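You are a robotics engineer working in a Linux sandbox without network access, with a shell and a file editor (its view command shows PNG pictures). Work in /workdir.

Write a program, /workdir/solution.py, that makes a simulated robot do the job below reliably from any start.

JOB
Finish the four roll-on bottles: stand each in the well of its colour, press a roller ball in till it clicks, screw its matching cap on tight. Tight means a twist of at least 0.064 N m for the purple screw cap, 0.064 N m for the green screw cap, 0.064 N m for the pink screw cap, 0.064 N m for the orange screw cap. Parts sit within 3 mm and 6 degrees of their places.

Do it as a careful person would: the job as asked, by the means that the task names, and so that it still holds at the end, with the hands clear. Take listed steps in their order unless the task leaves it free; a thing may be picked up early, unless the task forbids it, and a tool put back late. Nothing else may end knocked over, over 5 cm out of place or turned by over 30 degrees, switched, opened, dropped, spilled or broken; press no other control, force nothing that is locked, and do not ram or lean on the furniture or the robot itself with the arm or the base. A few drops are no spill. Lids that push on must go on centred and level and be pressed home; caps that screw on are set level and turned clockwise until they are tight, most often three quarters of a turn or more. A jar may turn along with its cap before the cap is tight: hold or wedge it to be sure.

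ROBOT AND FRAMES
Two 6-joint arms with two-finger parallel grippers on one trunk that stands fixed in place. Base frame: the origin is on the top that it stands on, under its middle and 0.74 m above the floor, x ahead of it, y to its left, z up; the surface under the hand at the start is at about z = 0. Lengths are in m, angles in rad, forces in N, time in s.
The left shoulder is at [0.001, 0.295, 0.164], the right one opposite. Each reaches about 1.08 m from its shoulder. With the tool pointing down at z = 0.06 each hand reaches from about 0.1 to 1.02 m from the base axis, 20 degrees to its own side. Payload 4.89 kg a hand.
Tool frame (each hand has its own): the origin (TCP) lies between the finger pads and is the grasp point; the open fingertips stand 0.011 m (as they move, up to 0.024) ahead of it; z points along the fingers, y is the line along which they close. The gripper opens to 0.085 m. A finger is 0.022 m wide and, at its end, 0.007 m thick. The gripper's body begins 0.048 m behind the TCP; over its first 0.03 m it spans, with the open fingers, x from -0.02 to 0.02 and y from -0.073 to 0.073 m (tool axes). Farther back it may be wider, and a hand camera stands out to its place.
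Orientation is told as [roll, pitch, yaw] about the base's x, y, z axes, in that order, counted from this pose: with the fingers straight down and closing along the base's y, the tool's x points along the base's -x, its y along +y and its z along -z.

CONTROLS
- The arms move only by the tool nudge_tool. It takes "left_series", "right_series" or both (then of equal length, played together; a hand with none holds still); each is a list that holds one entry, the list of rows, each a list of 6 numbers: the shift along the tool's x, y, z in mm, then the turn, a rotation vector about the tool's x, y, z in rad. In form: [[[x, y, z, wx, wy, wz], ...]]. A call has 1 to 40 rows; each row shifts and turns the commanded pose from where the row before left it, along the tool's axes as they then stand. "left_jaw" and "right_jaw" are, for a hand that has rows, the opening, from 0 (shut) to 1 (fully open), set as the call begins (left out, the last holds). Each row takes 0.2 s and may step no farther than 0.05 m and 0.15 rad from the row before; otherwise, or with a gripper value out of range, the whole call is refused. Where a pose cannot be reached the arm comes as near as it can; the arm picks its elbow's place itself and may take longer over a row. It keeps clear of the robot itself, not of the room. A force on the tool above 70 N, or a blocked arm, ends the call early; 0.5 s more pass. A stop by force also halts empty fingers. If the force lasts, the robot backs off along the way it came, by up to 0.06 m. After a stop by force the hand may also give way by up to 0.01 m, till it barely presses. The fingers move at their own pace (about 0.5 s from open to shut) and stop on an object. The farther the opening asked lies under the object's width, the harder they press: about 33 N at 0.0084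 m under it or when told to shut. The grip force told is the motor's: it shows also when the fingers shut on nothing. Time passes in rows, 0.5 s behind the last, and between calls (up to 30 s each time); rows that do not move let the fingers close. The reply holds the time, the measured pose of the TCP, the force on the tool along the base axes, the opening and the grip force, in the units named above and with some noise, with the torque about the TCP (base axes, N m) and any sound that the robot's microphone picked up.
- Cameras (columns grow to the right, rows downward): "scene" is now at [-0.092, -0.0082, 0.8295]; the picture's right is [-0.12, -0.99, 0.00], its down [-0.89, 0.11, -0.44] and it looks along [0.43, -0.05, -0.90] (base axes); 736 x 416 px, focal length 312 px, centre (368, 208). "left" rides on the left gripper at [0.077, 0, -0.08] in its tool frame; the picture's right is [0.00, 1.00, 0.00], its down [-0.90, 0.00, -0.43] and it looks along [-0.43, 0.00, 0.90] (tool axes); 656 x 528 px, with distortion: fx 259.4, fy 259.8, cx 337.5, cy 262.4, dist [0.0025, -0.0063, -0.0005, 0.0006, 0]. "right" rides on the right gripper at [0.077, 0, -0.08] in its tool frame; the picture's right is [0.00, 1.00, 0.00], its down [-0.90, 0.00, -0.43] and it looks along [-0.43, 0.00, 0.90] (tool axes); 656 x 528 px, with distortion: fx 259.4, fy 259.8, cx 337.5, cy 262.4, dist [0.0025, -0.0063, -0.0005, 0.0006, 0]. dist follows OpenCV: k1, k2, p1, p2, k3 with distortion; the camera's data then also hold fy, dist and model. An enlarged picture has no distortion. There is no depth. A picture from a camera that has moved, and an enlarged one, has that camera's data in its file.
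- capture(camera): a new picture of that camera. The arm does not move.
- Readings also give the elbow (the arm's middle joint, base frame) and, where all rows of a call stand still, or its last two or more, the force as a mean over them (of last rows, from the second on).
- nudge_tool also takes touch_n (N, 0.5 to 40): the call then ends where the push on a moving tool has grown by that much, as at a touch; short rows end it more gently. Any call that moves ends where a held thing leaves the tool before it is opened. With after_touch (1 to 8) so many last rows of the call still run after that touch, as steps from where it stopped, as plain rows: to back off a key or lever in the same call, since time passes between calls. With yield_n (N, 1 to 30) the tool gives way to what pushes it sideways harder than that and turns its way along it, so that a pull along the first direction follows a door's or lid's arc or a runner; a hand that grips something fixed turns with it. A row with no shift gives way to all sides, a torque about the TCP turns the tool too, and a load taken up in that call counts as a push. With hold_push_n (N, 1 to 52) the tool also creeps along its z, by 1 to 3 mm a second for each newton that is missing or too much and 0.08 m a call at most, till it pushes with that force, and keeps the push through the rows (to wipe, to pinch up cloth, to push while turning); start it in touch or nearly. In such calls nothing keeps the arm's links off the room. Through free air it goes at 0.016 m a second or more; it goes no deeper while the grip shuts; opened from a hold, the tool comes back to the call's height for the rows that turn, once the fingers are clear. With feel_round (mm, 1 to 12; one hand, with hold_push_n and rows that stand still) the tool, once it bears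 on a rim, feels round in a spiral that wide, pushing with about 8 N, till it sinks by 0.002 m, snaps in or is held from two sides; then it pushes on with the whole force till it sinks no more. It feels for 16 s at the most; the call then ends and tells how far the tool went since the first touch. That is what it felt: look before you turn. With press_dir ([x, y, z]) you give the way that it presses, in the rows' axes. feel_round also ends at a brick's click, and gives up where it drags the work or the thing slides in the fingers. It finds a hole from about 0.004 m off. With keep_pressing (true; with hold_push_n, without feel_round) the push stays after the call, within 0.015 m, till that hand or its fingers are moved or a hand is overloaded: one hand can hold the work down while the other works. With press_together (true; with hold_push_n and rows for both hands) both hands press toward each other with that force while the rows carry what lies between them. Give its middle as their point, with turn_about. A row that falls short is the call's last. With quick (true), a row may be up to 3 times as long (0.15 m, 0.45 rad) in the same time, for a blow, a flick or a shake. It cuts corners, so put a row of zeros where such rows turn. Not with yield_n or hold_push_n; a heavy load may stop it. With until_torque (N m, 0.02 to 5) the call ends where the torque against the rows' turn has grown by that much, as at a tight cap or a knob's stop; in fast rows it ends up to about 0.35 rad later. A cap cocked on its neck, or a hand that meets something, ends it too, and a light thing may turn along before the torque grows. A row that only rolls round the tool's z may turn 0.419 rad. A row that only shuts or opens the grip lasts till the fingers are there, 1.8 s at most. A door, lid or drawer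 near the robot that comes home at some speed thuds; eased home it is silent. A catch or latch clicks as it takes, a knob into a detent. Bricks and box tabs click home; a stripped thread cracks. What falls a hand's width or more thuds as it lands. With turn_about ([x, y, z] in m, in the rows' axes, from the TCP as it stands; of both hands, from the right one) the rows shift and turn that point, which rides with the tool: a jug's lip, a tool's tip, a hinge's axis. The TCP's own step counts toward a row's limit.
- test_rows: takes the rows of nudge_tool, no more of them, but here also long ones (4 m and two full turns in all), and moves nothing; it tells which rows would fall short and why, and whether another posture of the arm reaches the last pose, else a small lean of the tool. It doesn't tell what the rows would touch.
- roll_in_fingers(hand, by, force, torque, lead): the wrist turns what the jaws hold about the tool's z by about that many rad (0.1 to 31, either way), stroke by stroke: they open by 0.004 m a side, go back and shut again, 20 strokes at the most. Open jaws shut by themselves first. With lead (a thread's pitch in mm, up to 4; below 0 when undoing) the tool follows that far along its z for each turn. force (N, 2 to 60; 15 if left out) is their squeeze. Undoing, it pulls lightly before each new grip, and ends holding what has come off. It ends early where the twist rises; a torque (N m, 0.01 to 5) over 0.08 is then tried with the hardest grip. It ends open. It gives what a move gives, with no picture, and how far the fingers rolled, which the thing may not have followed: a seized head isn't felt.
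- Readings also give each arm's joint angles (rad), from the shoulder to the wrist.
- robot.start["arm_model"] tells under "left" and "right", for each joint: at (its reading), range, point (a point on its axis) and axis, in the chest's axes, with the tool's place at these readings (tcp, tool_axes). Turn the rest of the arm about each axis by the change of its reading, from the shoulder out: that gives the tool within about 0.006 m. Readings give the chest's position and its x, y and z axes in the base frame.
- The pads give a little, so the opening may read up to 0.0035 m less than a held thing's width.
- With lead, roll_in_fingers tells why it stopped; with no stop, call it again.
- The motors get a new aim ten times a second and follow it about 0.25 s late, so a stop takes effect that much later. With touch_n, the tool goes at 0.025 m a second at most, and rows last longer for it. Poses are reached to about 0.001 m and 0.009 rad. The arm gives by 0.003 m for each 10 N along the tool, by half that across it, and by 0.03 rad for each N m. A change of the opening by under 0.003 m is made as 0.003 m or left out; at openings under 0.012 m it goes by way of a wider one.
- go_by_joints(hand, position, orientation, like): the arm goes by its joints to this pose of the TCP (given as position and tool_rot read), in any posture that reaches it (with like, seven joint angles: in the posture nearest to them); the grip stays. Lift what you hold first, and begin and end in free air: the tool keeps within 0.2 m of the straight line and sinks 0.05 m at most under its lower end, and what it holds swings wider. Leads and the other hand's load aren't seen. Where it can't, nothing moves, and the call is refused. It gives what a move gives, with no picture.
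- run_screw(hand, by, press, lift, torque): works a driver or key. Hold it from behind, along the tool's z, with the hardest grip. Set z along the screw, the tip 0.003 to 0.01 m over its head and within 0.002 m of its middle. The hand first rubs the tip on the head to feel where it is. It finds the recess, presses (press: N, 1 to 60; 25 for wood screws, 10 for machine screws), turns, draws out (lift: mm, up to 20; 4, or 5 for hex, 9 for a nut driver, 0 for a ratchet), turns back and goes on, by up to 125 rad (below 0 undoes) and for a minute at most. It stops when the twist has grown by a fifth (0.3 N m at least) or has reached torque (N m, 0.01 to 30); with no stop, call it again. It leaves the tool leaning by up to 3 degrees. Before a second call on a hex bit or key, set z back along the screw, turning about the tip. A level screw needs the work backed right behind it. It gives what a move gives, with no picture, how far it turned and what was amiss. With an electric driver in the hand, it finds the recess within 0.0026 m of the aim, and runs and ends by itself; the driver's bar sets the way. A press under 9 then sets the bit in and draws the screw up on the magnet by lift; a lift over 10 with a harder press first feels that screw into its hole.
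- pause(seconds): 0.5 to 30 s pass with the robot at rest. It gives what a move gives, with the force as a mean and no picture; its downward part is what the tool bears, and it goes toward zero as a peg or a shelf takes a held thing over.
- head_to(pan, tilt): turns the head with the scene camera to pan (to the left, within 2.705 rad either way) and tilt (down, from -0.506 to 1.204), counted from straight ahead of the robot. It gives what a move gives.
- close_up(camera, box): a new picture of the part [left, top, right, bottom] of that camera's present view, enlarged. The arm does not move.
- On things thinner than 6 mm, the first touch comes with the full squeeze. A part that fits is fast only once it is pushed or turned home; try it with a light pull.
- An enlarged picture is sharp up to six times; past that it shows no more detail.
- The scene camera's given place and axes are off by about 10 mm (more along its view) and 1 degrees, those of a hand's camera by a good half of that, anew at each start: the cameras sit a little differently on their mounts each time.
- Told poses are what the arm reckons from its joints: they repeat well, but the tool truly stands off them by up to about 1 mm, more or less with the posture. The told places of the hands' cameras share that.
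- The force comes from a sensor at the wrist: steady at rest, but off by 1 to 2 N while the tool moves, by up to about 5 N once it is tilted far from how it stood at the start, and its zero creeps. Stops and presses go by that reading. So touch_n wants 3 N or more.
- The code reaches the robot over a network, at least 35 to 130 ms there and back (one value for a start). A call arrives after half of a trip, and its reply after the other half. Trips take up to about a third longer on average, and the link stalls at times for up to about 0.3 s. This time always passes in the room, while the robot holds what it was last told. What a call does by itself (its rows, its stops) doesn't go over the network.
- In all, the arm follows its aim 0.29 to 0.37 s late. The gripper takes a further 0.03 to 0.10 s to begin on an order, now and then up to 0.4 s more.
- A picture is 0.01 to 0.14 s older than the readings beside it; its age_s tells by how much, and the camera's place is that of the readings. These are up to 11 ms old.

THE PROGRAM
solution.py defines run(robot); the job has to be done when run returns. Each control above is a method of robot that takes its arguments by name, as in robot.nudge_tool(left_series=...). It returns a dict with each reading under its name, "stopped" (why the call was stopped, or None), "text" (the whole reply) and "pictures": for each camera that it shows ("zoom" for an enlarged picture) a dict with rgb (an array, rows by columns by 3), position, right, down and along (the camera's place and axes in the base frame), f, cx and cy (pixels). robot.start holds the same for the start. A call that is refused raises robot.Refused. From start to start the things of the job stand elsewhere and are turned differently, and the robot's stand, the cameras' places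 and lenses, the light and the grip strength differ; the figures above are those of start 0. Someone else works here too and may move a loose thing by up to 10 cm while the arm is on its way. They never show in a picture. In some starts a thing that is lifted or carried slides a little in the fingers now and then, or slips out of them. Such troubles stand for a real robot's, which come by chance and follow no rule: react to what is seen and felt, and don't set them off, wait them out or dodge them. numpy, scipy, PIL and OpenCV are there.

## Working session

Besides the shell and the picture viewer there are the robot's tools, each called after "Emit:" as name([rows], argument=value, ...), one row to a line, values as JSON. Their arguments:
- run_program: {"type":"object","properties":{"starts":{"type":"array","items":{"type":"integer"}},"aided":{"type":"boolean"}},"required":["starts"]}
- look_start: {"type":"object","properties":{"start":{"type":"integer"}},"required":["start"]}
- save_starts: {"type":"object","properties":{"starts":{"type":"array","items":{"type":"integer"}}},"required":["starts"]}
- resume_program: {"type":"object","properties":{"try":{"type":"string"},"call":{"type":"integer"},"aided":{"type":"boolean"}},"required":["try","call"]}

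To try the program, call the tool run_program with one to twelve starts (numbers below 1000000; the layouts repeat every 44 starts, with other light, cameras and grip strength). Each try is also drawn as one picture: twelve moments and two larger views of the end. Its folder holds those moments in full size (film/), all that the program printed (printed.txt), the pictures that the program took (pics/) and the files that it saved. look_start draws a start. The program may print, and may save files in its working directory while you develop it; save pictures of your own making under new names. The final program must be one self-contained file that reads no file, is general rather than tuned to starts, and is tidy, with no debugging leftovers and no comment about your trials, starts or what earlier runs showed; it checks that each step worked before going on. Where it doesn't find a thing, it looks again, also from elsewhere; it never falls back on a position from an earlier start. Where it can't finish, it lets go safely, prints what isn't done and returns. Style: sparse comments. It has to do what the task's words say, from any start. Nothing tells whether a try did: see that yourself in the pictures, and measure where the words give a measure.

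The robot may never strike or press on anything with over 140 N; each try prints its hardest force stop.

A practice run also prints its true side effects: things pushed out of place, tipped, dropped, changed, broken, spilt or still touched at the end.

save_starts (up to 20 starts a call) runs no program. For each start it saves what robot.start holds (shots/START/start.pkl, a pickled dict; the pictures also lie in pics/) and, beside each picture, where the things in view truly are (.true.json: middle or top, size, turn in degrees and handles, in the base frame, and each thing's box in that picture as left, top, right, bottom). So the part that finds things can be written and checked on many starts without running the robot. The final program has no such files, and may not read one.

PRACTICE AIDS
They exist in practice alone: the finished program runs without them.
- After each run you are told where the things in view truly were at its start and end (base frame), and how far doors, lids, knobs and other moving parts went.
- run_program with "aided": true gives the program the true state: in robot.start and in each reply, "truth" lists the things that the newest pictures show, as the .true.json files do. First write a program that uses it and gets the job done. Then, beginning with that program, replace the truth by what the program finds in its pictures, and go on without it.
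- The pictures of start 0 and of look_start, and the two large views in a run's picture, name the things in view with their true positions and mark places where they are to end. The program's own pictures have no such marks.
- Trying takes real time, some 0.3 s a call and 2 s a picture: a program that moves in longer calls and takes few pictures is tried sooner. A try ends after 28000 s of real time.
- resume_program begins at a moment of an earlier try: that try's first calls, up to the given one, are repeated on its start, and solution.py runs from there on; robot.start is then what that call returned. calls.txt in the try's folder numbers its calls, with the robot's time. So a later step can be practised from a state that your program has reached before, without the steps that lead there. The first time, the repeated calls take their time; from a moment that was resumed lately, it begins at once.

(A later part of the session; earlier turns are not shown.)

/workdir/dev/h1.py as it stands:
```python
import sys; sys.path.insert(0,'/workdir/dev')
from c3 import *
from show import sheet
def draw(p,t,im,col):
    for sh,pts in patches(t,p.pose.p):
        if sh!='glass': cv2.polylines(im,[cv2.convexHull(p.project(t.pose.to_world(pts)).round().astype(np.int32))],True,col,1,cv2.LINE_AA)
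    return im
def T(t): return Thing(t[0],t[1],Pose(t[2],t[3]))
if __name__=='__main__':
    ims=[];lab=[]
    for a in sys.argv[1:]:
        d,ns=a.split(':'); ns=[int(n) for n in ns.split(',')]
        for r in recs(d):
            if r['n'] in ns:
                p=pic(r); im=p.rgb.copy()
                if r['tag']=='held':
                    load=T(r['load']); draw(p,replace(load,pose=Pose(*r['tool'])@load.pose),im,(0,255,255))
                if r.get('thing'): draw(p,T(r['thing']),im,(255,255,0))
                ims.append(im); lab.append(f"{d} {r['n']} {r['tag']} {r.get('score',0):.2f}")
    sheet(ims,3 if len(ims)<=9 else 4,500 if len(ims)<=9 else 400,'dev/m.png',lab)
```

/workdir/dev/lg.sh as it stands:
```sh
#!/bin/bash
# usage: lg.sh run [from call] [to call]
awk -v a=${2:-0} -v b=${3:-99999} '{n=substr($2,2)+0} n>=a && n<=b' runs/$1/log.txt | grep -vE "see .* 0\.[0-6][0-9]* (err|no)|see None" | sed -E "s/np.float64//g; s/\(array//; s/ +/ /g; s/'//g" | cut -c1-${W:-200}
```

```bash
cd /workdir; grep -n "orange cap" runs/024_start6/log.txt | head -3; W=170 dev/lg.sh 024_start6 395 500 | head -90; df -h /workdir | tail -1; ls runs/*/recs.pkl 2>/dev/null | wc -l
```

```text
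27:  42.4 #52   see ('orange cap', 'upright') 0.81 err [ 1.3 -1.2 -0.5] tilt 180
235: 622.3 #455   plan orange cap inverted tip left cost 1.4 down -0.79 cpu 0.1
236: 626.7 #461   see ('orange cap', 'lying') 0.37 err [-95.2   7.8   8. ] tilt 180
 524.0 #397 see (pink cap, lying) 0.99 err [-0.5 -0.6 0. ] tilt 90
 524.0 #397 plan pink cap lying shift left cost -1.3 down -1.0 cpu 0.2
 530.4 #400 l 12 {touch_n: 7} [210.7 13.8 41.8] F [-0.4, -0.8, 0.4] Tz 0.01 w 0.0404 []
 533.0 #402 put_down left shift
 539.5 #405 l 19 {touch_n: 4} [249. 167.5 41.1] F [-0.5, -0.6, 1.2] Tz 0.02 w 0.0236 [stopped in row 18 (left hand): the force on the tool changed by as much as was asked
 544.6 #408 plan pink cap lying tip left cost 1.1 down -0.79 cpu 0.1
 546.8 #412 see (pink cap, lying) 0.99 err [-0.1 0.2 -0. ] tilt 90
 546.8 #412 plan pink cap lying tip left cost -0.7 down -0.71 cpu 0.1
 551.7 #415 l 12 {touch_n: 7} [262.7 159.7 40.1] F [-0.6, -1.2, -0.9] Tz -0.16 w 0.04 []
 554.3 #417 put_down left tip
 563.3 #420 l 19 {touch_n: 4} [292.9 150.6 45.2] F [2.1, 0.4, 0.8] Tz 0.1 w 0.0236 [stopped in row 17 (left hand): the force on the tool changed by as much as was asked; 
 565.9 #422 plan pink cap upright seat left cost 0.3 down -1.0 cpu 0.0
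 569.3 #426 see (pink cap, upright) 0.86 err [-0.6 -0.6 -0.5] tilt 0
 569.3 #426 plan pink cap upright seat left cost -1.4 down -1.0 cpu 0.0
 574.4 #429 l 12 {touch_n: 7} [306.6 157.9 46.9] F [-0.5, -0.6, 0.2] Tz 0.02 w 0.0396 []
 576.9 #431 screw_cap left
 579.3 #434 seated pink bottle [ 0.2 -0.5 0. ] 0.1 0.95 err [ 0. -0.4 -0.5] tilt 0
 583.5 #435 l 21 {touch_n: 4} [285.9 -79.4 123.3] F [0.0, -0.6, 1.0] Tz 0.01 w 0.024 [stopped in row 17 (left hand): the force on the tool changed by as much as was asked
 583.5 #435 lowered to 6.0
 594.0 #440 l 22 {until_torque: 0.12} [286.5 -79. 118.4] F [-0.5, 0.5, 0.0] Tz 0.03 w 0.0236 []
 605.8 #445 l 22 {until_torque: 0.12} [285.6 -79.3 116.1] F [-0.9, 1.1, -0.1] Tz 0.03 w 0.024 []
 615.2 #450 l 22 {until_torque: 0.12} [285.5 -79.4 117.2] F [-0.8, 0.1, 0.5] Tz -0.11 w 0.024 [stopped in row 9 (left hand): the torque grew by the amount asked; the comm
 616.7 #451 l 4 {} [285.6 -79.4 117.2] F [-0.3, -0.5, 0.0] Tz 0.0 w 0.024 []
 618.2 #452 l 4 {} [285.5 -79.3 117.2] F [-1.5, 0.1, 0.2] Tz 0.11 w 0.024 []
 619.7 #453 l 4 {} [285.5 -79.1 117.2] F [-0.6, 0.2, -0.1] Tz 0.2 w 0.0236 []
 622.3 #455 bring_home (cap, 3)
 622.3 #455 plan orange cap inverted tip left cost 1.4 down -0.79 cpu 0.1
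 626.7 #462 see (orange cap, upright) 0.78 err [-1. -0.8 -0.5] tilt 180
 626.7 #462 plan orange cap inverted tip left cost 0.1 down -0.79 cpu 0.1
 632.7 #465 l 11 {touch_n: 7} [ 412.5 -368.3 27.7] F [1.2, 0.0, 0.0] Tz 0.01 w 0.0396 []
 635.2 #467 put_down left tip
 645.2 #472 l 19 {touch_n: 4} [ 252.1 -285.7 35.3] F [-1.5, -1.9, -0.3] Tz -0.27 w 0.0232 [stopped in row 17 (left hand): the force on the tool changed by as much as was 
 650.3 #475 plan orange cap lying tip left cost 1.4 down -0.87 cpu 0.0
 652.5 #477 NO ROUTE left [ 201.2 -285.9 89.7] 0.2
 652.5 #477 NO ROUTE left [ 201.2 -285.9 89.7] 0.2
 652.5 #477 plan orange cap lying tip left cost 2.0 down -0.79 cpu 0.1
 652.5 #477 NO ROUTE left [ 190.9 -285.9 85.8] 0.2
 652.5 #478 test_rows left hand would fall short: row 18 (row 18: the arm would meet the other arm; short by 0.008 m and 0.035 rad; no clear posture reaches the last pose
 652.5 #478 NO ROUTE left [ 190.9 -285.9 85.8] 0.2
 652.5 #478 plan orange cap lying tip left cost 2.4 down -0.79 cpu 0.1
 652.5 #479 test_rows left hand would fall short: row 30 (row 30: the arm would meet the other arm; short by 0.015 m and 0.0 rad; no clear posture reaches the last pose f
 652.5 #480 test_rows left hand would fall short: row 32 (row 32: the arm would meet the other arm; short by 0.015 m and 0.0 rad; no clear posture reaches the last pose f
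 652.5 #480 NO ROUTE left [ 190.9 -285.9 85.8] 0.3
 652.5 #481 test_rows left hand would fall short: row 30 (row 30: the arm would meet the other arm; short by 0.015 m and 0.0 rad; no clear posture reaches the last pose f
 652.5 #481 NO ROUTE left [ 190.9 -285.9 85.8] 0.2
 652.5 #481 plan orange cap lying shift left cost 0.4 down -0.71 cpu 0.2
 657.6 #487 see (orange cap, lying) 0.97 err [-0.3 -0.5 -0. ] tilt 90
 657.6 #487 plan orange cap lying shift left cost 0.3 down -0.71 cpu 0.2
 662.6 #490 l 12 {touch_n: 7} [ 256.5 -286.6 39.6] F [-1.7, -1.6, -1.0] Tz -0.21 w 0.0404 []
 665.2 #492 put_down left shift
 670.4 #495 l 19 {touch_n: 4} [ 254.8 -286.8 40. ] F [-1.9, -2.3, -0.5] Tz -0.25 w 0.0232 [stopped in row 17 (left hand): the force on the tool changed by as much as was 
 675.5 #498 plan orange cap lying shift left cost 0.3 down -0.71 cpu 0.2
/dev/vda        252G  2.5G   79G   4% /
20
```

```bash
cd /workdir; W=150 dev/lg.sh 024_start6 498 560 | grep -v "touch_n: 7" | head -40; echo; echo ==== 4; W=170 dev/lg.sh 024_start4 0 2000 | grep -n "purple cap" | head -30
```

```text
 675.5 #498 plan orange cap lying shift left cost 0.3 down -0.71 cpu 0.2
 676.6 #502 see (orange cap, lying) 0.96 err [-0.6 -0.2 -0. ] tilt 90
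 676.6 #502 plan orange cap lying shift left cost 0.3 down -0.71 cpu 0.2
 684.3 #507 put_down left shift
 689.5 #510 l 19 {touch_n: 4} [ 254.7 -286.4 40.4] F [-1.4, -2.0, -0.2] Tz -0.22 w 0.0232 [stopped in row 18 (left hand): the force on the tool change
 694.6 #513 plan orange cap lying shift left cost 0.3 down -0.71 cpu 0.3
 696.4 #517 see (orange cap, lying) 0.97 err [-0.1 0.3 -0. ] tilt 90
 696.4 #517 plan orange cap lying shift left cost 0.3 down -0.71 cpu 0.3
 704.1 #522 put_down left shift
 709.5 #525 l 19 {touch_n: 4} [ 254.7 -286.1 40.6] F [-1.5, -1.8, -0.2] Tz -0.21 w 0.0236 [stopped in row 18 (left hand): the force on the tool change
 714.4 #528 plan orange cap lying shift left cost 0.4 down -0.71 cpu 0.2
 716.3 #532 see (orange cap, lying) 0.91 err [-0.4 -0.6 -0. ] tilt 89
 716.3 #532 plan orange cap lying shift left cost 0.3 down -0.71 cpu 0.3
 724.0 #537 put_down left shift
 729.2 #540 l 19 {touch_n: 4} [ 256.3 -286.3 40. ] F [-1.8, -1.7, -0.2] Tz -0.19 w 0.0232 [stopped in row 18 (left hand): the force on the tool change
 734.4 #543 plan orange cap lying shift left cost 0.3 down -0.71 cpu 0.3
 736.2 #547 see (orange cap, lying) 0.94 err [-0.1 0. -0. ] tilt 89
 736.2 #547 plan orange cap lying shift left cost 0.3 down -0.71 cpu 0.2
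 744.0 #552 put_down left shift
 749.3 #555 l 19 {touch_n: 4} [ 255.3 -286.2 40.3] F [-1.8, -2.2, -0.6] Tz -0.24 w 0.0232 [stopped in row 18 (left hand): the force on the tool change
 754.4 #558 plan orange cap lying shift left cost 0.3 down -0.71 cpu 0.2

==== 4
21: 38.8 #48 see (purple cap, lying) 0.97 err [ 0.3 -0.7 0. ] tilt 90
95: 203.5 #197 see (purple cap, lying) 0.71 err [136.9 -6.8 -0. ] tilt 90
96: 203.5 #198 see (purple cap, lying) 0.72 err [136.9 -6.8 -0. ] tilt 90
97: 203.5 #202 see (purple cap, lying) 0.72 err [136.9 -6.9 -0. ] tilt 90
98: 203.5 #203 see (purple cap, lying) 0.74 err [137. -6.8 -0. ] tilt 90
107: 244.8 #245 see (purple cap, lying) 0.74 err [137. -8. 0.] tilt 90
137: 353.9 #372 see (purple cap, lying) 0.73 err [136.9 -8. 0. ] tilt 90
138: 353.9 #373 see (purple cap, lying) 0.75 err [136.9 -7.9 0. ] tilt 90
167: 458.2 #486 see (purple cap, lying) 0.73 err [136.9 -7.9 0. ] tilt 90
168: 458.2 #487 see (purple cap, lying) 0.75 err [136.9 -8. 0. ] tilt 90
197: 563.2 #601 see (purple cap, lying) 0.76 err [137. -8. 0.] tilt 90
198: 563.2 #602 see (purple cap, lying) 0.75 err [137. -7.9 0. ] tilt 90
254: 709.2 #727 see (purple cap, lying) 0.98 err [ 0. -0.4 -0. ] tilt 90
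255: 709.2 #727 plan purple cap lying shift right cost 1.6 down -0.87 cpu 0.2
256: 715.5 #732 see (purple cap, lying) 0.99 err [ 0.6 -0.1 -0. ] tilt 90
257: 715.5 #732 plan purple cap lying shift right cost -0.4 down -0.87 cpu 0.2
261: 734.1 #743 plan purple cap lying tip left cost 2.6 down -0.87 cpu 0.1
264: 736.6 #745 plan purple cap lying shift right cost 1.1 down -0.97 cpu 0.2
265: 740.5 #750 see (purple cap, lying) 0.95 err [ 0.5 -0.7 -0. ] tilt 90
266: 740.5 #750 plan purple cap lying shift right cost -1.1 down -0.97 cpu 0.3
270: 759.4 #761 plan purple cap lying tip left cost 2.2 down -0.79 cpu 0.1
276: 765.7 #768 plan purple cap lying tip left cost 2.3 down -0.71 cpu 0.1
279: 765.7 #768 plan purple cap lying tip left cost 2.4 down -0.87 cpu 0.0
282: 773.5 #770 plan purple cap lying tip left cost 2.5 down -0.79 cpu 0.0
285: 778.9 #772 plan purple cap lying tip left cost 2.5 down -0.71 cpu 0.1
288: 778.9 #772 plan purple cap lying shift right cost 1.2 down -0.97 cpu 0.3
289: 787.5 #777 see (purple cap, lying) 0.92 err [ 0.2 -0.2 -0. ] tilt 89
290: 787.5 #777 plan purple cap lying shift right cost -1.1 down -0.97 cpu 0.3
294: 805.7 #788 plan purple cap lying shift right cost -1.1 down -0.97 cpu 0.3
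295: 807.5 #793 see (purple cap, lying) 0.94 err [ 0.5 -0.3 -0. ] tilt 90
```

```bash
cd /workdir; W=175 dev/lg.sh 024_start4 690 800 | grep -v "touch_n: 7" | head -60
```

```text
 650.5 #691 seated pink bottle [1.1 0.7 0. ] 0.3 0.94 err [ 1.7 0.1 -0.5] tilt 0
 654.5 #692 r 19 {touch_n: 6} [258.3 1.6 127.4] F [-0.8, -0.2, 1.3] Tz 0.01 w 0.0163 [stopped in row 16 (right hand): the force on the tool changed by as much as was asked; th
 654.5 #692 lowered to 5.2
 656.5 #693 r 7 {} [258.3 2.1 121.2] F [-1.3, 0.7, 9.5] Tz 0.03 w 0.0151 []
 657.9 #694 r 4 {} [259.1 2.5 121. ] F [-2.2, 1.1, 17.1] Tz 0.01 w 0.0151 []
 659.4 #695 r 4 {} [258.4 3. 120.2] F [-3.0, 0.0, 23.7] Tz 0.0 w 0.0151 []
 660.8 #696 r 4 {} [258.6 3. 119.2] F [-3.1, 0.5, 29.7] Tz 0.0 w 0.0151 []
 662.2 #697 r 4 {} [258.7 3.1 119. ] F [-4.4, -0.8, 36.9] Tz -0.01 w 0.0151 []
 663.7 #698 r 4 {} [258.8 3.3 118.8] F [-6.1, -2.5, 45.2] Tz -0.01 w 0.0151 []
 667.2 #700 PRINT roller ball: it did not click
 667.2 #700 empty_hands
 667.2 #700 put_down right shift
 678.7 #705 r 19 {touch_n: 4} [301.3 235.7 40.5] F [-0.6, -0.6, 0.7] Tz 0.04 w 0.0151 []
 681.2 #707 bring_home (ball, 3)
 681.2 #707 plan roller ball upright seat right cost 1.8 down -1.0 cpu 0.0
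 685.0 #711 see (roller ball, upright) 0.86 err [ 0.3 -0.3 0. ] tilt 0
 685.0 #711 plan roller ball upright seat right cost -0.4 down -1.0 cpu 0.0
 692.0 #716 press_ball right
 694.1 #719 seated orange bottle [0.4 0.6 0. ] 0.3 1.0 err [ 0.1 -0.6 -0.5] tilt 0
 698.0 #720 r 18 {touch_n: 6} [250.2 -54.1 123.6] F [-0.2, -0.1, 1.5] Tz 0.0 w 0.0139 [stopped in row 16 (right hand): the force on the tool changed by as much as was asked; t
 698.0 #720 lowered to 1.3
 700.0 #721 r 7 {} [250.7 -53.7 122.3] F [-4.6, -2.1, 22.6] Tz 0.01 w 0.0139 [heard: snap]
 703.8 #724 bring_home (cap, 0)
 709.2 #726 view right True [263.3 -85.1 24. ]
 709.2 #727 see (purple cap, lying) 0.98 err [ 0. -0.4 -0. ] tilt 90
 709.2 #727 plan purple cap lying shift right cost 1.6 down -0.87 cpu 0.2
 715.5 #732 see (purple cap, lying) 0.99 err [ 0.6 -0.1 -0. ] tilt 90
 715.5 #732 plan purple cap lying shift right cost -0.4 down -0.87 cpu 0.2
 723.2 #737 put_down right shift
 729.1 #740 r 19 {touch_n: 4} [ 193.8 -166.3 42. ] F [-0.3, -1.1, 2.1] Tz 0.0 w 0.0232 [stopped in row 18 (right hand): the force on the tool changed by as much as was asked; 
 734.1 #743 plan purple cap lying tip left cost 2.6 down -0.87 cpu 0.1
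 736.6 #745 NO ROUTE left [ 169.5 -207.9 89.3] 0.6
 736.6 #745 NO ROUTE left [ 169.5 -207.9 89.3] 0.5
 736.6 #745 plan purple cap lying shift right cost 1.1 down -0.97 cpu 0.2
 740.5 #750 see (purple cap, lying) 0.95 err [ 0.5 -0.7 -0. ] tilt 90
 740.5 #750 plan purple cap lying shift right cost -1.1 down -0.97 cpu 0.3
 748.5 #755 put_down right shift
 754.7 #758 r 19 {touch_n: 4} [ 193.7 -172.3 42.1] F [-0.4, -0.7, 0.1] Tz -0.01 w 0.0236 [stopped in row 16 (right hand): the force on the tool changed by as much as was asked
 759.4 #761 plan purple cap lying tip left cost 2.2 down -0.79 cpu 0.1
 761.5 #764 test_rows left hand would fall short: row 16, 17, 18 (row 16: the arm would meet the other arm; short by 0.04 m and 0.14 rad; no clear posture reaches the last 
 761.5 #765 test_rows left hand would fall short: row 27, 28, 29 (row 27: the arm would meet the other arm; short by 0.006 m and 0.035 rad; no clear posture reaches the las
 761.5 #766 test_rows left hand would fall short: row 17, 18, 19 (row 17: the arm would meet the other arm; short by 0.026 m and 0.052 rad; no clear posture reaches the las
 761.5 #766 NO ROUTE left [ 149.3 -198. 84.4] 0.4
 765.7 #768 NO ROUTE left [ 149.3 -198. 84.4] 1.1
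 765.7 #768 plan purple cap lying tip left cost 2.3 down -0.71 cpu 0.1
 765.7 #768 NO ROUTE left [ 143.3 -201.5 78.3] 1.1
 765.7 #768 NO ROUTE left [ 143.3 -201.5 78.3] 1.1
 765.7 #768 plan purple cap lying tip left cost 2.4 down -0.87 cpu 0.0
 773.5 #770 NO ROUTE left [ 156.8 -193.7 90.4] 0.5
 773.5 #770 NO ROUTE left [ 156.8 -193.7 90.4] 0.5
 773.5 #770 plan purple cap lying tip left cost 2.5 down -0.79 cpu 0.0
 778.9 #772 NO ROUTE left [ 149.3 -198. 84.4] 1.1
 778.9 #772 NO ROUTE left [ 149.3 -198. 84.4] 1.1
 778.9 #772 plan purple cap lying tip left cost 2.5 down -0.71 cpu 0.1
 778.9 #772 NO ROUTE left [ 143.3 -201.5 78.3] 1.2
 778.9 #772 NO ROUTE left [ 143.3 -201.5 78.3] 1.1
 778.9 #772 plan purple cap lying shift right cost 1.2 down -0.97 cpu 0.3
 787.5 #777 see (purple cap, lying) 0.92 err [ 0.2 -0.2 -0. ] tilt 89
 787.5 #777 plan purple cap lying shift right cost -1.1 down -0.97 cpu 0.3
 795.3 #782 put_down right shift
```

```bash
cd /workdir; awk '{n=substr($2,2)+0} n>=150 && n<=330' runs/024_start4/log.txt | sed -E "s/np.float64//g; s/ +/ /g; s/'//g" | cut -c1-150 | head -70
```

```text
 168.4 #154 see (purple bottle, upright) 0.26 err [ 11.4 -369.1 -12.5] tilt 0
 168.4 #155 see (roller ball, upright) 0.89 err [ 0.1 -0.6 -0. ] tilt 0
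 168.4 #155 plan roller ball upright seat right cost -0.5 down -1.0 cpu 0.0
 173.6 #158 r 12 {touch_n: 7} [ 317.3 -238.1 55.4] F [-0.4, -0.6, 0.5] Tz 0.03 w 0.0304 []
 175.9 #160 r 4 {} [ 317.4 -238.2 115.3] F [-0.9, -0.2, -0.7] Tz -0.01 w 0.0 [stopped in row 4 (right hand): the held thing left the tool; the command
 175.9 #160 PRINT roller ball: stopped in row 4 (right hand): the held thing left the tool; the commanded pose is now the measured one
 175.9 #160 empty_hands
 177.2 #161 search [(ball, 2)]
 178.9 #163 view right True [257.6 89.4 0. ]
 178.9 #165 see (purple cap, lying) 0.4 err [137.4 -6.6 0. ] tilt 90
 178.9 #166 see (roller ball, lying) 0.36 err [ 317.7 -145.9 -27. ] tilt 38
 178.9 #167 see (roller ball, lying) 0.39 err [ 279.5 -170.6 -27. ] tilt 38
 178.9 #168 see (roller ball, lying) 0.23 err [-100.8 -14.7 -78. ] tilt 0
 178.9 #169 see (roller ball, lying) 0.54 err [2.7 1.1 1. ] tilt 38
 184.0 #171 view right True [257.6 89.4 0. ]
 184.0 #173 see (purple cap, lying) 0.48 err [136.9 -6.5 0. ] tilt 90
 184.0 #174 see (roller ball, lying) 0.08 err [-128.7 25.2 -90. ] tilt 0
 184.0 #175 see (roller ball, lying) 0.24 err [ 273.8 -298. -27. ] tilt 38
 184.0 #176 see (roller ball, lying) 0.2 err [-185.4 40.5 -90. ] tilt 0
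 184.0 #177 see (roller ball, lying) 0.65 err [2. 0.7 1. ] tilt 38
 190.3 #179 view right True [220. -0. 0.]
 190.3 #181 see (purple cap, lying) 0.41 err [137.2 -6.9 0. ] tilt 90
 190.3 #182 see (purple bottle, lying) 0.35 err [ -14.4 -128.6 0.5] tilt 0
 190.3 #183 see (roller ball, lying) 0.53 err [167.5 -84.9 -27. ] tilt 38
 190.3 #184 see (roller ball, lying) 0.52 err [167.2 -84.7 -27. ] tilt 38
 190.3 #185 see (roller ball, lying) 0.23 err [-407. 11.3 -27. ] tilt 38
 190.3 #186 see (roller ball, lying) 0.57 err [-1. 0.8 1. ] tilt 38
 190.3 #187 see (roller ball, lying) 0.43 err [ -86.3 -174.6 -27. ] tilt 38
 199.0 #189 view right True [200. 200. 0.]
 199.0 #191 see (purple cap, lying) 0.66 err [136.4 -6.9 0. ] tilt 90
 199.0 #192 see (roller ball, lying) 0.74 err [0.9 0.5 1. ] tilt 38
 199.0 #193 see (roller ball, lying) 0.39 err [10.5 94.7 1. ] tilt 38
 199.0 #193 plan roller ball lying shift right cost 2.4 down -0.97 cpu 0.2
 203.5 #197 see (purple cap, lying) 0.71 err [136.9 -6.8 -0. ] tilt 90
 203.5 #198 see (purple cap, lying) 0.72 err [136.9 -6.8 -0. ] tilt 90
 203.5 #199 see (roller ball, lying) 0.54 err [ -1.3 12.3 -15. ] tilt 38
 203.5 #200 see (roller ball, lying) 0.55 err [5.7 1.7 1. ] tilt 38
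 203.5 #202 see (purple cap, lying) 0.72 err [136.9 -6.9 -0. ] tilt 90
 203.5 #203 see (purple cap, lying) 0.74 err [137. -6.8 -0. ] tilt 90
 203.5 #204 see (roller ball, lying) 0.43 err [15.1 39.7 1. ] tilt 38
 203.5 #205 see (roller ball, lying) 0.54 err [ -1.2 12.3 -15. ] tilt 38
 203.5 #206 see (roller ball, lying) 0.36 err [-93.4 118.3 -15. ] tilt 38
 203.5 #206 PRINT roller ball: it is no longer where it was
 203.5 #206 empty_hands
 203.5 #206 search [(ball, 2)]
 214.0 #208 view right True [252.7 89.5 0. ]
 214.0 #210 see (purple cap, upright) 0.26 err [141.7 -6.4 3.5] tilt 90
 214.0 #211 see (purple bottle, upright) 0.35 err [ -15. -135.7 23.5] tilt 0
 214.0 #212 see (roller ball, lying) 0.4 err [ 254.8 -112. -27. ] tilt 38
 214.0 #213 see (roller ball, lying) 0.44 err [311.1 -91.2 -27. ] tilt 38
 214.0 #214 see (roller ball, lying) 0.56 err [1.3 0.2 1. ] tilt 38
 219.0 #216 view right True [252.7 89.5 0. ]
 219.0 #218 see (purple cap, lying) 0.48 err [137.1 -6.6 0. ] tilt 90
 219.0 #219 see (roller ball, lying) 0.2 err [ 269.2 -291.9 -27. ] tilt 38
 219.0 #220 see (roller ball, lying) 0.42 err [ 5.6 91.3 1. ] tilt 38
 219.0 #221 see (roller ball, lying) 0.08 err [-128.6 26.4 -90. ] tilt 0
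 219.0 #222 see (roller ball, lying) 0.44 err [ 54.8 37. -78. ] tilt 0
 225.6 #224 view right True [220. -0. 0.]
 225.6 #226 see (purple cap, lying) 0.41 err [137.3 -6.9 0. ] tilt 90
 225.6 #227 see (purple bottle, lying) 0.35 err [ -13.2 -128.6 0.5] tilt 0
 225.6 #228 see (roller ball, lying) 0.51 err [ -93.5 -229. -27. ] tilt 38
 225.6 #229 see (roller ball, lying) 0.55 err [ -93.3 -227.2 -27. ] tilt 38
 225.6 #230 see (roller ball, lying) 0.51 err [ -93.3 -226.6 -27. ] tilt 38
 225.6 #231 see (roller ball, lying) 0.52 err [ -93.4 -226.8 -27. ] tilt 38
 225.6 #232 see (roller ball, lying) 0.57 err [119.6 -48.9 -23. ] tilt 0
 225.6 #233 see (roller ball, lying) 0.57 err [114.6 -97.9 -27. ] tilt 38
 225.6 #234 see (roller ball, lying) 0.25 err [-402.6 11.7 -27. ] tilt 38
 235.2 #236 view right True [200. 200. 0.]
 235.2 #238 see (purple cap, lying) 0.66 err [136.5 -6.7 0. ] tilt 90
 235.2 #239 see (pink bottle, lying) 0.29 err [-23.6 188.5 -35.5] tilt 0
```

View /workdir/runs/024_start4/film.png

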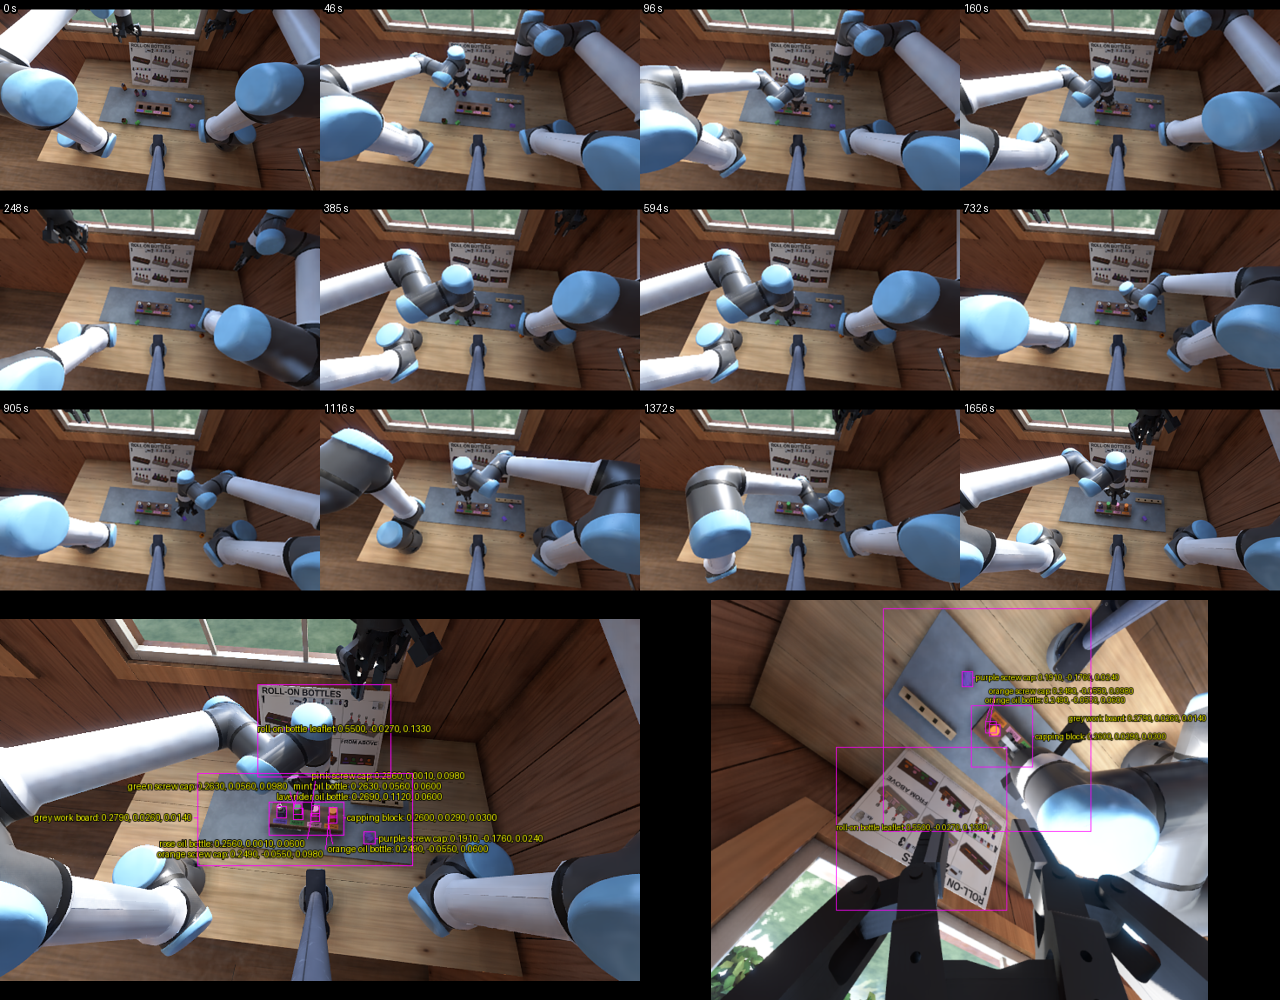

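```bash
cd /workdir; for f in g1 g2 g3 g4; do echo "--- $f"; head -c 900 dev/$f.py; echo; done; cat dev/base.py | head -40
```

```text
--- g1
import sys; sys.path.insert(0,'dev')
from base import *
L=pickle.load(open('runs/009_start0/geo.pkl','rb'))
tiles=[]
for i,ax in((1,0),(3,1)):
    h,c,st=L[i]; c=cam(c,MOUNT0['left']); p=np.array(st['right_position']);R=rpy(*st['right_tool_rot'])
    Z,X=np.meshgrid(np.arange(-260,40,.2),np.arange(120,-80,-.2))
    P=p+Z[...,None]*R[:,2]/1000+X[...,None]*R[:,ax]/1000
    uv=proj(c,P).astype(np.float32)
    im=cv2.remap(c['rgb'],uv[...,0]-.5,uv[...,1]-.5,cv2.INTER_CUBIC)[...,::-1].copy()
    im=(255*(im/255.)**.7).astype(np.uint8)
    for z in range(-260,40,20): cv2.line(im,((z+260)*5,0),((z+260)*5,1000),(0,255,255));cv2.putText(im,str(z),((z+260)*5,15),0,.5,(0,0,0))
    for x in range(-80,120,20): cv2.line(im,(0,(120-x)*5),(1500,(120-x)*5),(0,255,255));cv2.putText(im,str(x),(0,(120-x)*5),0,.5,(0,0,0))
    tiles.append(im[:900] if ax==0 else im[200:]); print(R.T@(c['position']-p))
cv2.imw
--- g2
import sys; sys.path.insert(0,'dev')
from base import *
L=pickle.load(open('runs/011_start0/geo.pkl','rb'))
a=np.radians(-75.3);u=np.array([np.cos(a),np.sin(a),0]);v=np.array([-u[1],u[0],0]);o=np.array([.294,-.034,0]);A=np.stack([u,v,[0,0,1]],1)
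ims=[c['rgb'][...,::-1][::-1,::-1] if h=='left' else c['rgb'][...,::-1] for h,c in L]
M=np.zeros((528*2+416*2,736*3,3),np.uint8)
for i,im in enumerate(ims):
    y=[0,528,1056,1472][i//3]; M[y:y+im.shape[0],i%3*736:i%3*736+im.shape[1]]=(255*(im/255.)**.7)
cv2.imwrite('dev/m.png',M)

--- g3
import sys; sys.path.insert(0,'dev')
from base import *
np.set_printoptions(suppress=True,precision=3,linewidth=200)
L=pickle.load(open('runs/011_start0/geo.pkl','rb'))
a=np.radians(-75.3);u=np.array([np.cos(a),np.sin(a),0]);v=np.array([-u[1],u[0],0]);o=np.array([.294,-.034,0]);A=np.stack([u,v,[0,0,1]],1)
C=[cam(c,MOUNT0['left']) if h=='left' else c for h,c in L]
def box(lo,hi):
    import itertools
    P=np.array(list(itertools.product(*zip(lo,hi))));return [(P[i],P[j]) for i in range(8) for j in range(i) if bin(i^j).count('1')==1]
def circ(c,r):
    t=np.linspace(0,2*np.pi,25);P=np.array(c)+r*np.stack([np.cos(t),np.sin(t),0*t],1);return list(zip(P[:-1],P[1:]))
B=lambda E:[(o+A@p,o+A@q) for p,q in E]
E=B(box([.56,-.75,.22],[.66,-.19,.30]))+B(box([-.63,-.38,-.001],[.63,.42,0]))+B(box([-.35,-.115,0],[.35,.155,.012]))+B(box([-.7,.42,.17],[.47,.45,.27]))
E+=circ([0,0,0],.05)+circ([0,0,.05],
--- g4
import sys; sys.path.insert(0,'/workdir/dev')
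from clean import *
from multiprocessing import Pool
site=flat_pose(0.294,-0.034,0,np.radians(-85))
fixed=fixed_obstacles(site,None)
def one(a):
    kind,seed=a; rng=np.random.default_rng(seed)
    others=[thing_box(Thing('bottle',i,site@flat_pose(WELL_X[i],0,0.0595,0))) for i in range(4)]
    while True:
        x,y=rng.uniform(-0.17,0.35),rng.uniform(-0.09,0.14); top=abs(x)<0.115 and abs(y)<0.037
        t=Thing(kind,0,site@lying_pose(x,y,(BLOCK_TOP if top else BOARD_TOP)+HALF[kind][0],rng.uniform(0,6.28)))
        pts=t.pose.p+np.outer(np.linspace(-1,1,7)*(HALF[kind][2]-HALF[kind][0]*0.5),t.pose.R[:,2])
        d=distances(pts,fixed[3 if top else 2:4]+others).min()-HALF[kind][0]
        if 0<d<0.025: break
    ok=any(find_grasps(h,t,'shift',fixed+others+[column(OTHER[h])]) for h in ('right','left'))
    return kind,x,y,top,d,ok,t.pose.R[:2
import time, pickle
import numpy as np, cv2
from scipy.spatial.transform import Rotation as Rot
R0=np.diag([-1.,1,-1])
def rpy(r,p,y): return Rot.from_euler('xyz',[r,p,y]).as_matrix()@R0
class Bot:
    def __init__(s,robot):
        s.r=robot; s.last=robot.start; s.n=0
    def call(s,name,**k):
        t=time.time()
        s.last=getattr(s.r,name)(**k); s.n+=1
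        print('#',s.n,name,'real',round(time.time()-t,2),'t',s.last.get('t'),'pics',list(s.last.get('pictures',{})),'stopped',s.last['stopped'])
        if 'left_position' in s.last: s.state=s.last
        return s.last
    @property
    def st(s): return getattr(s,'state',s.r.start)
    def pose(s,h): return np.array(s.st[h+'_position']), rpy(*s.st[h+'_tool_rot'])
    def rows(s,p,R,way,step=0.04,turn=0.13):
        rows=[]
        for q,Q in way:
            q=np.array(q,float)
            rv=Rot.from_matrix(R.T@Q).as_rotvec()
            n=max(1,int(np.ceil(max(np.linalg.norm(q-p)/step,np.linalg.norm(rv)/turn))))
            for i in range(n):
                Ri=R@Rot.from_rotvec(rv*i/n).as_matrix()
                rows.append([float(v) for v in np.r_[Ri.T@(q-p)/n*1000,rv/n]])
            p,R=q,Q
        return rows
    def move(s,h,*way,jaw=None,step=0.04,turn=0.13,**k):
        rows=s.rows(*s.pose(h),way,step,turn)
        if jaw is not None: k[h+'_jaw']=min(1,jaw/0.085)
        for i in range(0,len(rows),40):
            o=s.call('nudge_tool',**{h+'_series':[rows[i:i+40]]},**k)
            if o['stopped']: break
        p,R=s.pose(h)
        print('   err mm',np.round((p-way[-1][0])*1000,1),'rot',np.round(Rot.from_matrix(R@way[-1][1].T).as_rotvec(),4),'F',o[h+'_force'],'T',o[h+'_ft_torque'],'w',o[h+'_width'],o[h+'_gripper_force'])
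        return o
    def jaw(s,h,w,n=1):
        o=s.call('nudge_tool',**{h+'_series':[[[0]*6]*n],h+'_jaw':min(1,w/0.085)})
        print('   F',o[h+'_force'],'w',o[h+'_width'],o[h+'_gripper_force'])
```

```bash
cd /workdir; W=190 dev/lg.sh 024_start8 58 100; echo ======; W=190 dev/lg.sh 024_start18 0 125
```

```text
 51.7 #58 stand_bottle left
 59.4 #61 l 22 {touch_n: 9} [200.6 66.8 80.8] F [0.0, 0.3, 0.5] Tz 0.01 w 0.0247 [stopped in row 22 (left hand): the force on the tool changed by as much as was asked; the ]
 59.4 #61 lowered to -0.0
 62.0 #64 seated purple bottle [ 0.9 -0.1 0. ] 0.1 1.0 err [-0.1 0.2 -0.5] tilt 0
 62.0 #64 bring_home (bottle, 1)
 62.0 #64 plan green bottle upright seat left cost 0.5 down -1.0 cpu 0.0
 63.8 #68 see (green bottle, upright) 0.87 err [ 0.5 1.1 -0.5] tilt 0
 63.8 #68 plan green bottle upright seat left cost -1.3 down -1.0 cpu 0.0
 68.7 #71 l 12 {touch_n: 7} [314.9 197.3 69.2] F [0.5, 0.2, 0.2] Tz 0.01 w 0.0407 []
 71.4 #73 stand_bottle left
 76.6 #76 l 22 {touch_n: 9} [213.8 13. 101.4] F [0.2, 0.8, -1.0] Tz -0.01 w 0.0247 [stopped in row 11 (left hand): the force on the tool changed by as much as was asked; the ]
 77.9 #77 PRINT green bottle: it did not go into its seat
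 77.9 #77 empty_hands
 77.9 #77 put_down left shift
 86.6 #82 l 19 {touch_n: 4} [ 259.2 -221.1 69.3] F [0.2, 0.4, 0.9] Tz 0.02 w 0.0247 [stopped in row 17 (left hand): the force on the tool changed by as much as was asked; the ]
 89.2 #84 plan green bottle upright seat left cost -1.4 down -1.0 cpu 0.0
 90.8 #88 see (green bottle, upright) 0.91 err [ 0.2 1.1 -0.5] tilt 0
 90.8 #88 plan green bottle upright seat left cost -1.4 down -1.0 cpu 0.0
 95.7 #91 l 12 {touch_n: 7} [ 259. -221.2 69.7] F [0.1, 0.3, 0.3] Tz 0.02 w 0.0407 []
 98.5 #93 stand_bottle left
 105.8 #96 l 21 {touch_n: 9} [213.7 12.6 81.6] F [0.2, 0.3, 0.7] Tz 0.03 w 0.0247 [stopped in row 21 (left hand): the force on the tool changed by as much as was asked; the ]
 105.8 #96 lowered to -0.2
 108.4 #99 seated green bottle [-0.1 -0.3 0. ] 0.1 1.0 err [-0.2 0.8 -0.5] tilt 0
 108.4 #99 bring_home (bottle, 2)
 108.4 #99 plan pink bottle upright seat left cost 0.7 down -1.0 cpu 0.0
======
 2.9 #3 view left True [ 0. -28. 48.]
 5.4 #6 view left True [ 0. -28. 48.]
 8.0 #9 view left True [ 0. -28. 48.]
 10.6 #12 view left True [ 0. -28. 48.]
 10.6 #13 calibrate 4 [307.4 -66.8 0. ] -86.93 [6.2 4.5 4.6] [-0.1 -0. -0.2] 0.94
 16.4 #17 view right True [ -0. -28. 48.]
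 18.9 #20 view right True [ -0. -28. 48.]
 23.3 #25 view right True [ -0. -28. 48.]
 25.9 #28 view right True [ -0. -28. 48.]
 25.9 #29 calibrate 4 [306.3 -67. 0. ] -87.0 [ 2.1 1.4 -4.3] [-0. 0.5 -0.5] 0.96
 32.5 #33 view left True [ 0. 190. 0.]
 32.5 #34 leaflet 0.68 ([-0.5, 0.5, 0. ]), (-0.4))
 32.5 #34 search [(bottle, 0), (bottle, 1), (bottle, 2), (bottle, 3), (cap, 0), (cap, 1), (cap, 2), (cap, 3)]
 34.9 #36 view left True [-250. -0. 0.]
 34.9 #38 see (purple bottle, upright) 0.89 err [-1.1 0.4 -0.5] tilt 0
 34.9 #39 see (purple cap, lying) 0.89 err [-0.6 1.3 0. ] tilt 90
 34.9 #40 see (green bottle, upright) 0.88 err [-1. -0.1 -0.5] tilt 0
 34.9 #41 see (pink bottle, upright) 0.91 err [-1. 0.1 -0.5] tilt 0
 34.9 #43 see (orange bottle, upright) 0.85 err [ 0.4 0.6 -0.5] tilt 0
 40.8 #45 view right True [220. -0. 0.]
 40.8 #47 see (green cap, lying) 0.97 err [-0.5 0.7 0. ] tilt 90
 40.8 #48 see (pink cap, lying) 0.98 err [-1.4 0.7 0. ] tilt 90
 40.8 #50 see (orange cap, lying) 0.86 err [-2.2 -0.5 0. ] tilt 90
 40.8 #50 bring_home (bottle, 0)
 40.8 #50 plan purple bottle upright seat left cost 0.5 down -1.0 cpu 0.0
 45.6 #54 see (purple bottle, upright) 0.88 err [ 0.3 -0.3 -0.5] tilt 0
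 45.6 #54 plan purple bottle upright seat left cost -1.4 down -1.0 cpu 0.0
 50.7 #57 l 12 {touch_n: 7} [358.4 106.8 69.6] F [-0.7, -0.3, -0.3] Tz 0.02 w 0.0409 []
 53.5 #59 stand_bottle left
 59.0 #62 l 22 {touch_n: 9} [302.9 17.2 103. ] F [-1.4, -2.4, -0.1] Tz 0.0 w 0.0248 [stopped in row 11 (left hand): the force on the tool changed by as much as was asked; the ]
 60.3 #63 PRINT purple bottle: it did not go into its seat
 60.3 #63 empty_hands
 60.3 #63 put_down left shift
 67.6 #66 l 19 {touch_n: 4} [308.1 203.1 70.2] F [-0.7, 0.9, -0.2] Tz 0.04 w 0.0248 [stopped in row 18 (left hand): the force on the tool changed by as much as was asked; the ]
 70.2 #68 plan purple bottle upright seat left cost -1.4 down -1.0 cpu 0.0
 71.8 #72 see (purple bottle, upright) 0.87 err [ 1. -0.4 -0.5] tilt 0
 71.8 #72 plan purple bottle upright seat left cost -1.4 down -1.0 cpu 0.0
 76.6 #75 l 11 {touch_n: 7} [308.1 202.9 70.4] F [-0.9, 0.4, -0.3] Tz 0.02 w 0.0409 []
 79.1 #77 stand_bottle left
 84.9 #80 l 21 {touch_n: 9} [302.8 16. 102.6] F [-1.4, -1.4, -0.9] Tz 0.05 w 0.0248 [stopped in row 11 (left hand): the force on the tool changed by as much as was asked; the ]
 86.2 #81 PRINT purple bottle: it did not go into its seat
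 86.2 #81 empty_hands
 86.2 #81 put_down left shift
 93.5 #84 l 19 {touch_n: 4} [308.5 202.7 70.5] F [-0.8, 0.4, 0.3] Tz 0.02 w 0.0248 [stopped in row 18 (left hand): the force on the tool changed by as much as was asked; the ]
 97.9 #88 view left True [ 0. -28. 48.]
 100.5 #91 view left True [ 0. -28. 48.]
 105.2 #96 view left True [ 0. -28. 48.]
 107.7 #99 view left True [ 0. -28. 48.]
 107.7 #100 calibrate 4 [306.6 -67.2 0. ] -86.92 [-1.1 -1.8 -1.4] [-0.4 0.2 -0.1] 1.0
 107.7 #100 plan purple bottle upright seat left cost 0.7 down -1.0 cpu 0.0
 110.7 #104 see (purple bottle, upright) 0.9 err [ 0.3 -0.5 -0.5] tilt 0
 110.7 #104 plan purple bottle upright seat left cost -1.2 down -1.0 cpu 0.0
 115.5 #107 l 11 {touch_n: 7} [307.1 203.4 68.9] F [-0.7, -0.1, -0.1] Tz 0.0 w 0.0409 []
 118.1 #109 stand_bottle left
 126.0 #112 l 21 {touch_n: 9} [301.3 17.3 81. ] F [-0.4, -0.5, 0.5] Tz 0.01 w 0.0248 [stopped in row 21 (left hand): the force on the tool changed by as much as was asked; the ]
 126.0 #112 lowered to 0.0
 128.6 #115 seated purple bottle [0.1 0.2 0. ] 0.1 0.66 err [ 0.2 -0.1 -0.5] tilt 0
 128.6 #115 bring_home (bottle, 1)
 128.6 #115 plan green bottle upright seat left cost 0.5 down -1.0 cpu 0.0
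 130.8 #119 see (green bottle, upright) 0.87 err [-0.5 -0.6 -0.5] tilt 0
 130.8 #119 plan green bottle upright seat left cost -1.4 down -1.0 cpu 0.0
 135.7 #122 l 12 {touch_n: 7} [389.3 256.8 69.4] F [-1.3, 0.1, 0.1] Tz 0.0 w 0.0409 []
 138.3 #124 stand_bottle left
```

```bash
cd /workdir; cat dev/drop.py; cat dev/s5.py; cat dev/s1.py | head -30; ls -la runs/*/recs.pkl | awk '{print $5, $9}'; cat dev/layouts.py | head -30; grep -h "left the tool" runs/0*/log.txt | grep -v PRINT | cut -c1-120
```

```text
_LIMIT = 16
_dropped = set(); _KINDS = _G.get('_KINDS', ('ball',))
_travel = Arms.travel
def _tr(s, hand, route, opening=None):
    load = s.load[hand]
    if load and load.kind in _KINDS and load.key not in _dropped and _S.get('armed'):
        _dropped.add(load.key)
        k = [1, len(route) // 2, len(route), len(route) * 3 // 4][load.index]
        if load.index: s.follow(hand, route[:k])
        _say('DROP', load.name, s.site.to_local(s.measured(hand).p) / MM)
        s.set_jaws(hand, s.grip_width + 0.006); s.set_jaws(hand, 0.0)
        raise Trouble('test drop')
    return _travel(s, hand, route, opening)
Arms.travel = _tr
_go = Arms.go
def _g(s, hand, *a, **k):
    _S['armed'] = True
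    try: return _go(s, hand, *a, **k)
    finally: _S['armed'] = False
Arms.go = _g
if _KINDS == ('ball',):
    _due = Job.is_due
    Job.is_due = lambda s, key: key[0] != 'cap' and _due(s, key)
import sys,os,time; sys.path.insert(0,'/workdir/dev')
from s1 import *
from multiprocessing import Pool
cv2.setNumThreads(1)
def job(a):
    d,r=a; p=pic(r); t,sc=recognise(p,Pose(*r['site']),r['index'],r['pixel'],r['kinds'])
    if not t: return None
    c=min([x for x in r['truth'] if 'ball' in x['name']],key=lambda x:np.linalg.norm(t.pose.p-x['centre']),default=None)
    return d,r['n'],t.attitude,round(float(sc),2),round(float(err(t,r['truth'])),1),c and c['tilt']
A=[(d,r) for d in sys.argv[1:] for r in recs(d) if r['tag']=='see' and r['kinds']==['ball']]
R=[x for x in Pool(2).map(job,A,4) if x]
for att in ('upright','lying'):
    ok=lambda x: x[4]<2.1 and (x[5]>45)==(att=='lying')
    print(att,'true',sorted(x[3] for x in R if x[2]==att and ok(x))[:14],max(x[4] for x in R if x[2]==att and ok(x)))
    print(att,'false',sorted([x for x in R if x[2]==att and not ok(x)],key=lambda x:-x[3])[:7])
import sys; sys.path.insert(0,'/workdir/dev')
from h1 import *
IDX={'lav':0,'pur':0,'min':1,'gre':1,'ros':2,'pin':2,'ora':3}
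def err(t,truth):
    c=[x for x in truth if (t.kind=='ball' and 'ball' in x['name']) or (t.kind!='ball' and {'bottle':'oil b','cap':'screw'}[t.kind] in x['name'] and IDX[x['name'][:3]]==t.index)]
    return min([np.linalg.norm(t.pose.p-x['centre']) for x in c],default=9)/MM
if __name__=='__main__':
    ims=[];lab=[];n=0
    for d in sys.argv[1:]:
        for r in recs(d):
            if r['tag']=='see' and r['thing']:
                t=T(r['thing']); e=err(t,r['truth']); n+=1
                if (e>4 and r['score']>0.62) or (e<4 and r['score']<0.76):
                    p=pic(r); ims.append(draw(p,t,p.rgb.copy(),(255,255,0))); lab.append(f"{d[4:]} {r['n']} {t.name} {r['score']:.2f} e{e:.0f}")
    print(n,len(ims)); sheet(ims[:30],6,270,'dev/m.png',lab)
13056285 runs/020_start1/recs.pkl
39199404 runs/020_start3/recs.pkl
0 runs/021_start1/recs.pkl
40566728 runs/022_start10/recs.pkl
40745931 runs/022_start4/recs.pkl
37523741 runs/022_start5/recs.pkl
40581217 runs/022_start9/recs.pkl
30517218 runs/023_start0/recs.pkl
37147830 runs/023_start2/recs.pkl
29609894 runs/023_start3/recs.pkl
33816652 runs/024_start13/recs.pkl
28552263 runs/024_start14/recs.pkl
34651969 runs/024_start15/recs.pkl
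40053685 runs/024_start16/recs.pkl
32330209 runs/024_start17/recs.pkl
32494522 runs/024_start18/recs.pkl
30221210 runs/024_start19/recs.pkl
30666863 runs/024_start20/recs.pkl
35973590 runs/024_start7/recs.pkl
31134334 runs/024_start8/recs.pkl
import json,glob,sys,pickle
import numpy as np, cv2
def things(s):
    out=[]
    for c in ('scene','left','right'):
        for t in json.load(open(f'/workdir/shots/{s}/pics/000_{c}.true.json'))['things']:
            if not any(o['name']==t['name'] and o['centre']==t['centre'] for o in out): out.append(t)
    return out
if __name__=='__main__':
    tiles=[]
    for s in range(44):
        T=things(s)
        d=pickle.load(open(f'/workdir/shots/{s}/start.pkl','rb'))
        im=np.full((300,480,3),255,np.uint8)
        def px(x,y): return (int(240-y*400),int(290-x*400))
        col={'lav':(200,50,130),'pur':(200,50,130),'min':(50,160,50),'gre':(50,160,50),'ros':(200,120,255),'pin':(200,120,255),'ora':(0,130,255)}
        def rect(t,c,sz=None,fill=False):
            a=np.radians(t['yaw']);u=np.array([np.cos(a),np.sin(a)]);v=np.array([-u[1],u[0]]);sx,sy=(sz or t['size'][:2])
            P=[px(*(np.array(t['centre'][:2])+u*i*sx/2+v*j*sy/2)) for i,j in((1,1),(1,-1),(-1,-1),(-1,1))]
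            if fill: cv2.fillPoly(im,[np.array(P)],c)
            else: cv2.polylines(im,[np.array(P)],True,c,1)
        line=f'{s:2d} '
        for t in T:
            n=t['name']
            if 'board' in n or 'block' in n or 'leaflet' in n: rect(t,(90,90,90))
            elif 'ball' in n: cv2.circle(im,px(*t['centre'][:2]),3,(0,0,0),-1)
            elif 'bottle' in n:
                rect(t,col[n[:3]],fill=True) if t['tilt']<10 else cv2.circle(im,px(*t['centre'][:2]),14,col[n[:3]],2)
                line+=f" B{t['tilt']:<3d}{'T' if t['foot_top_z'][0]<0.005 else ' '}"
            elif 'cap' in n:
 134.1 #472     l 1 {'left_jaw': 0.4823529411764706} [381.8 444.   58.6] F [-1.1, -1.3, 1.3] Tz 0.1 w 0.0408 ['stopped i
  50.7 #61     r 5 {} [175.6 -68.9 129. ] F [0.2, 0.2, -0.2] Tz -0.01 w 0.0 ['stopped in row 5 (right hand): the held th
 539.3 #368     l 33 {} [ 284.2 -342.5  183.9] F [-1.0, -0.2, -0.3] Tz 0.0 w 0.0 ['heard: thud', 'stopped in row 5 (left
 175.9 #160     r 4 {} [ 317.4 -238.2  115.3] F [-0.9, -0.2, -0.7] Tz -0.01 w 0.0 ['stopped in row 4 (right hand): the h
 215.7 #184     l 8 {} [ 332.3 -224.   175.4] F [-0.2, -0.9, 0.1] Tz 0.0 w 0.0 ['stopped in row 5 (left hand): the held 
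```

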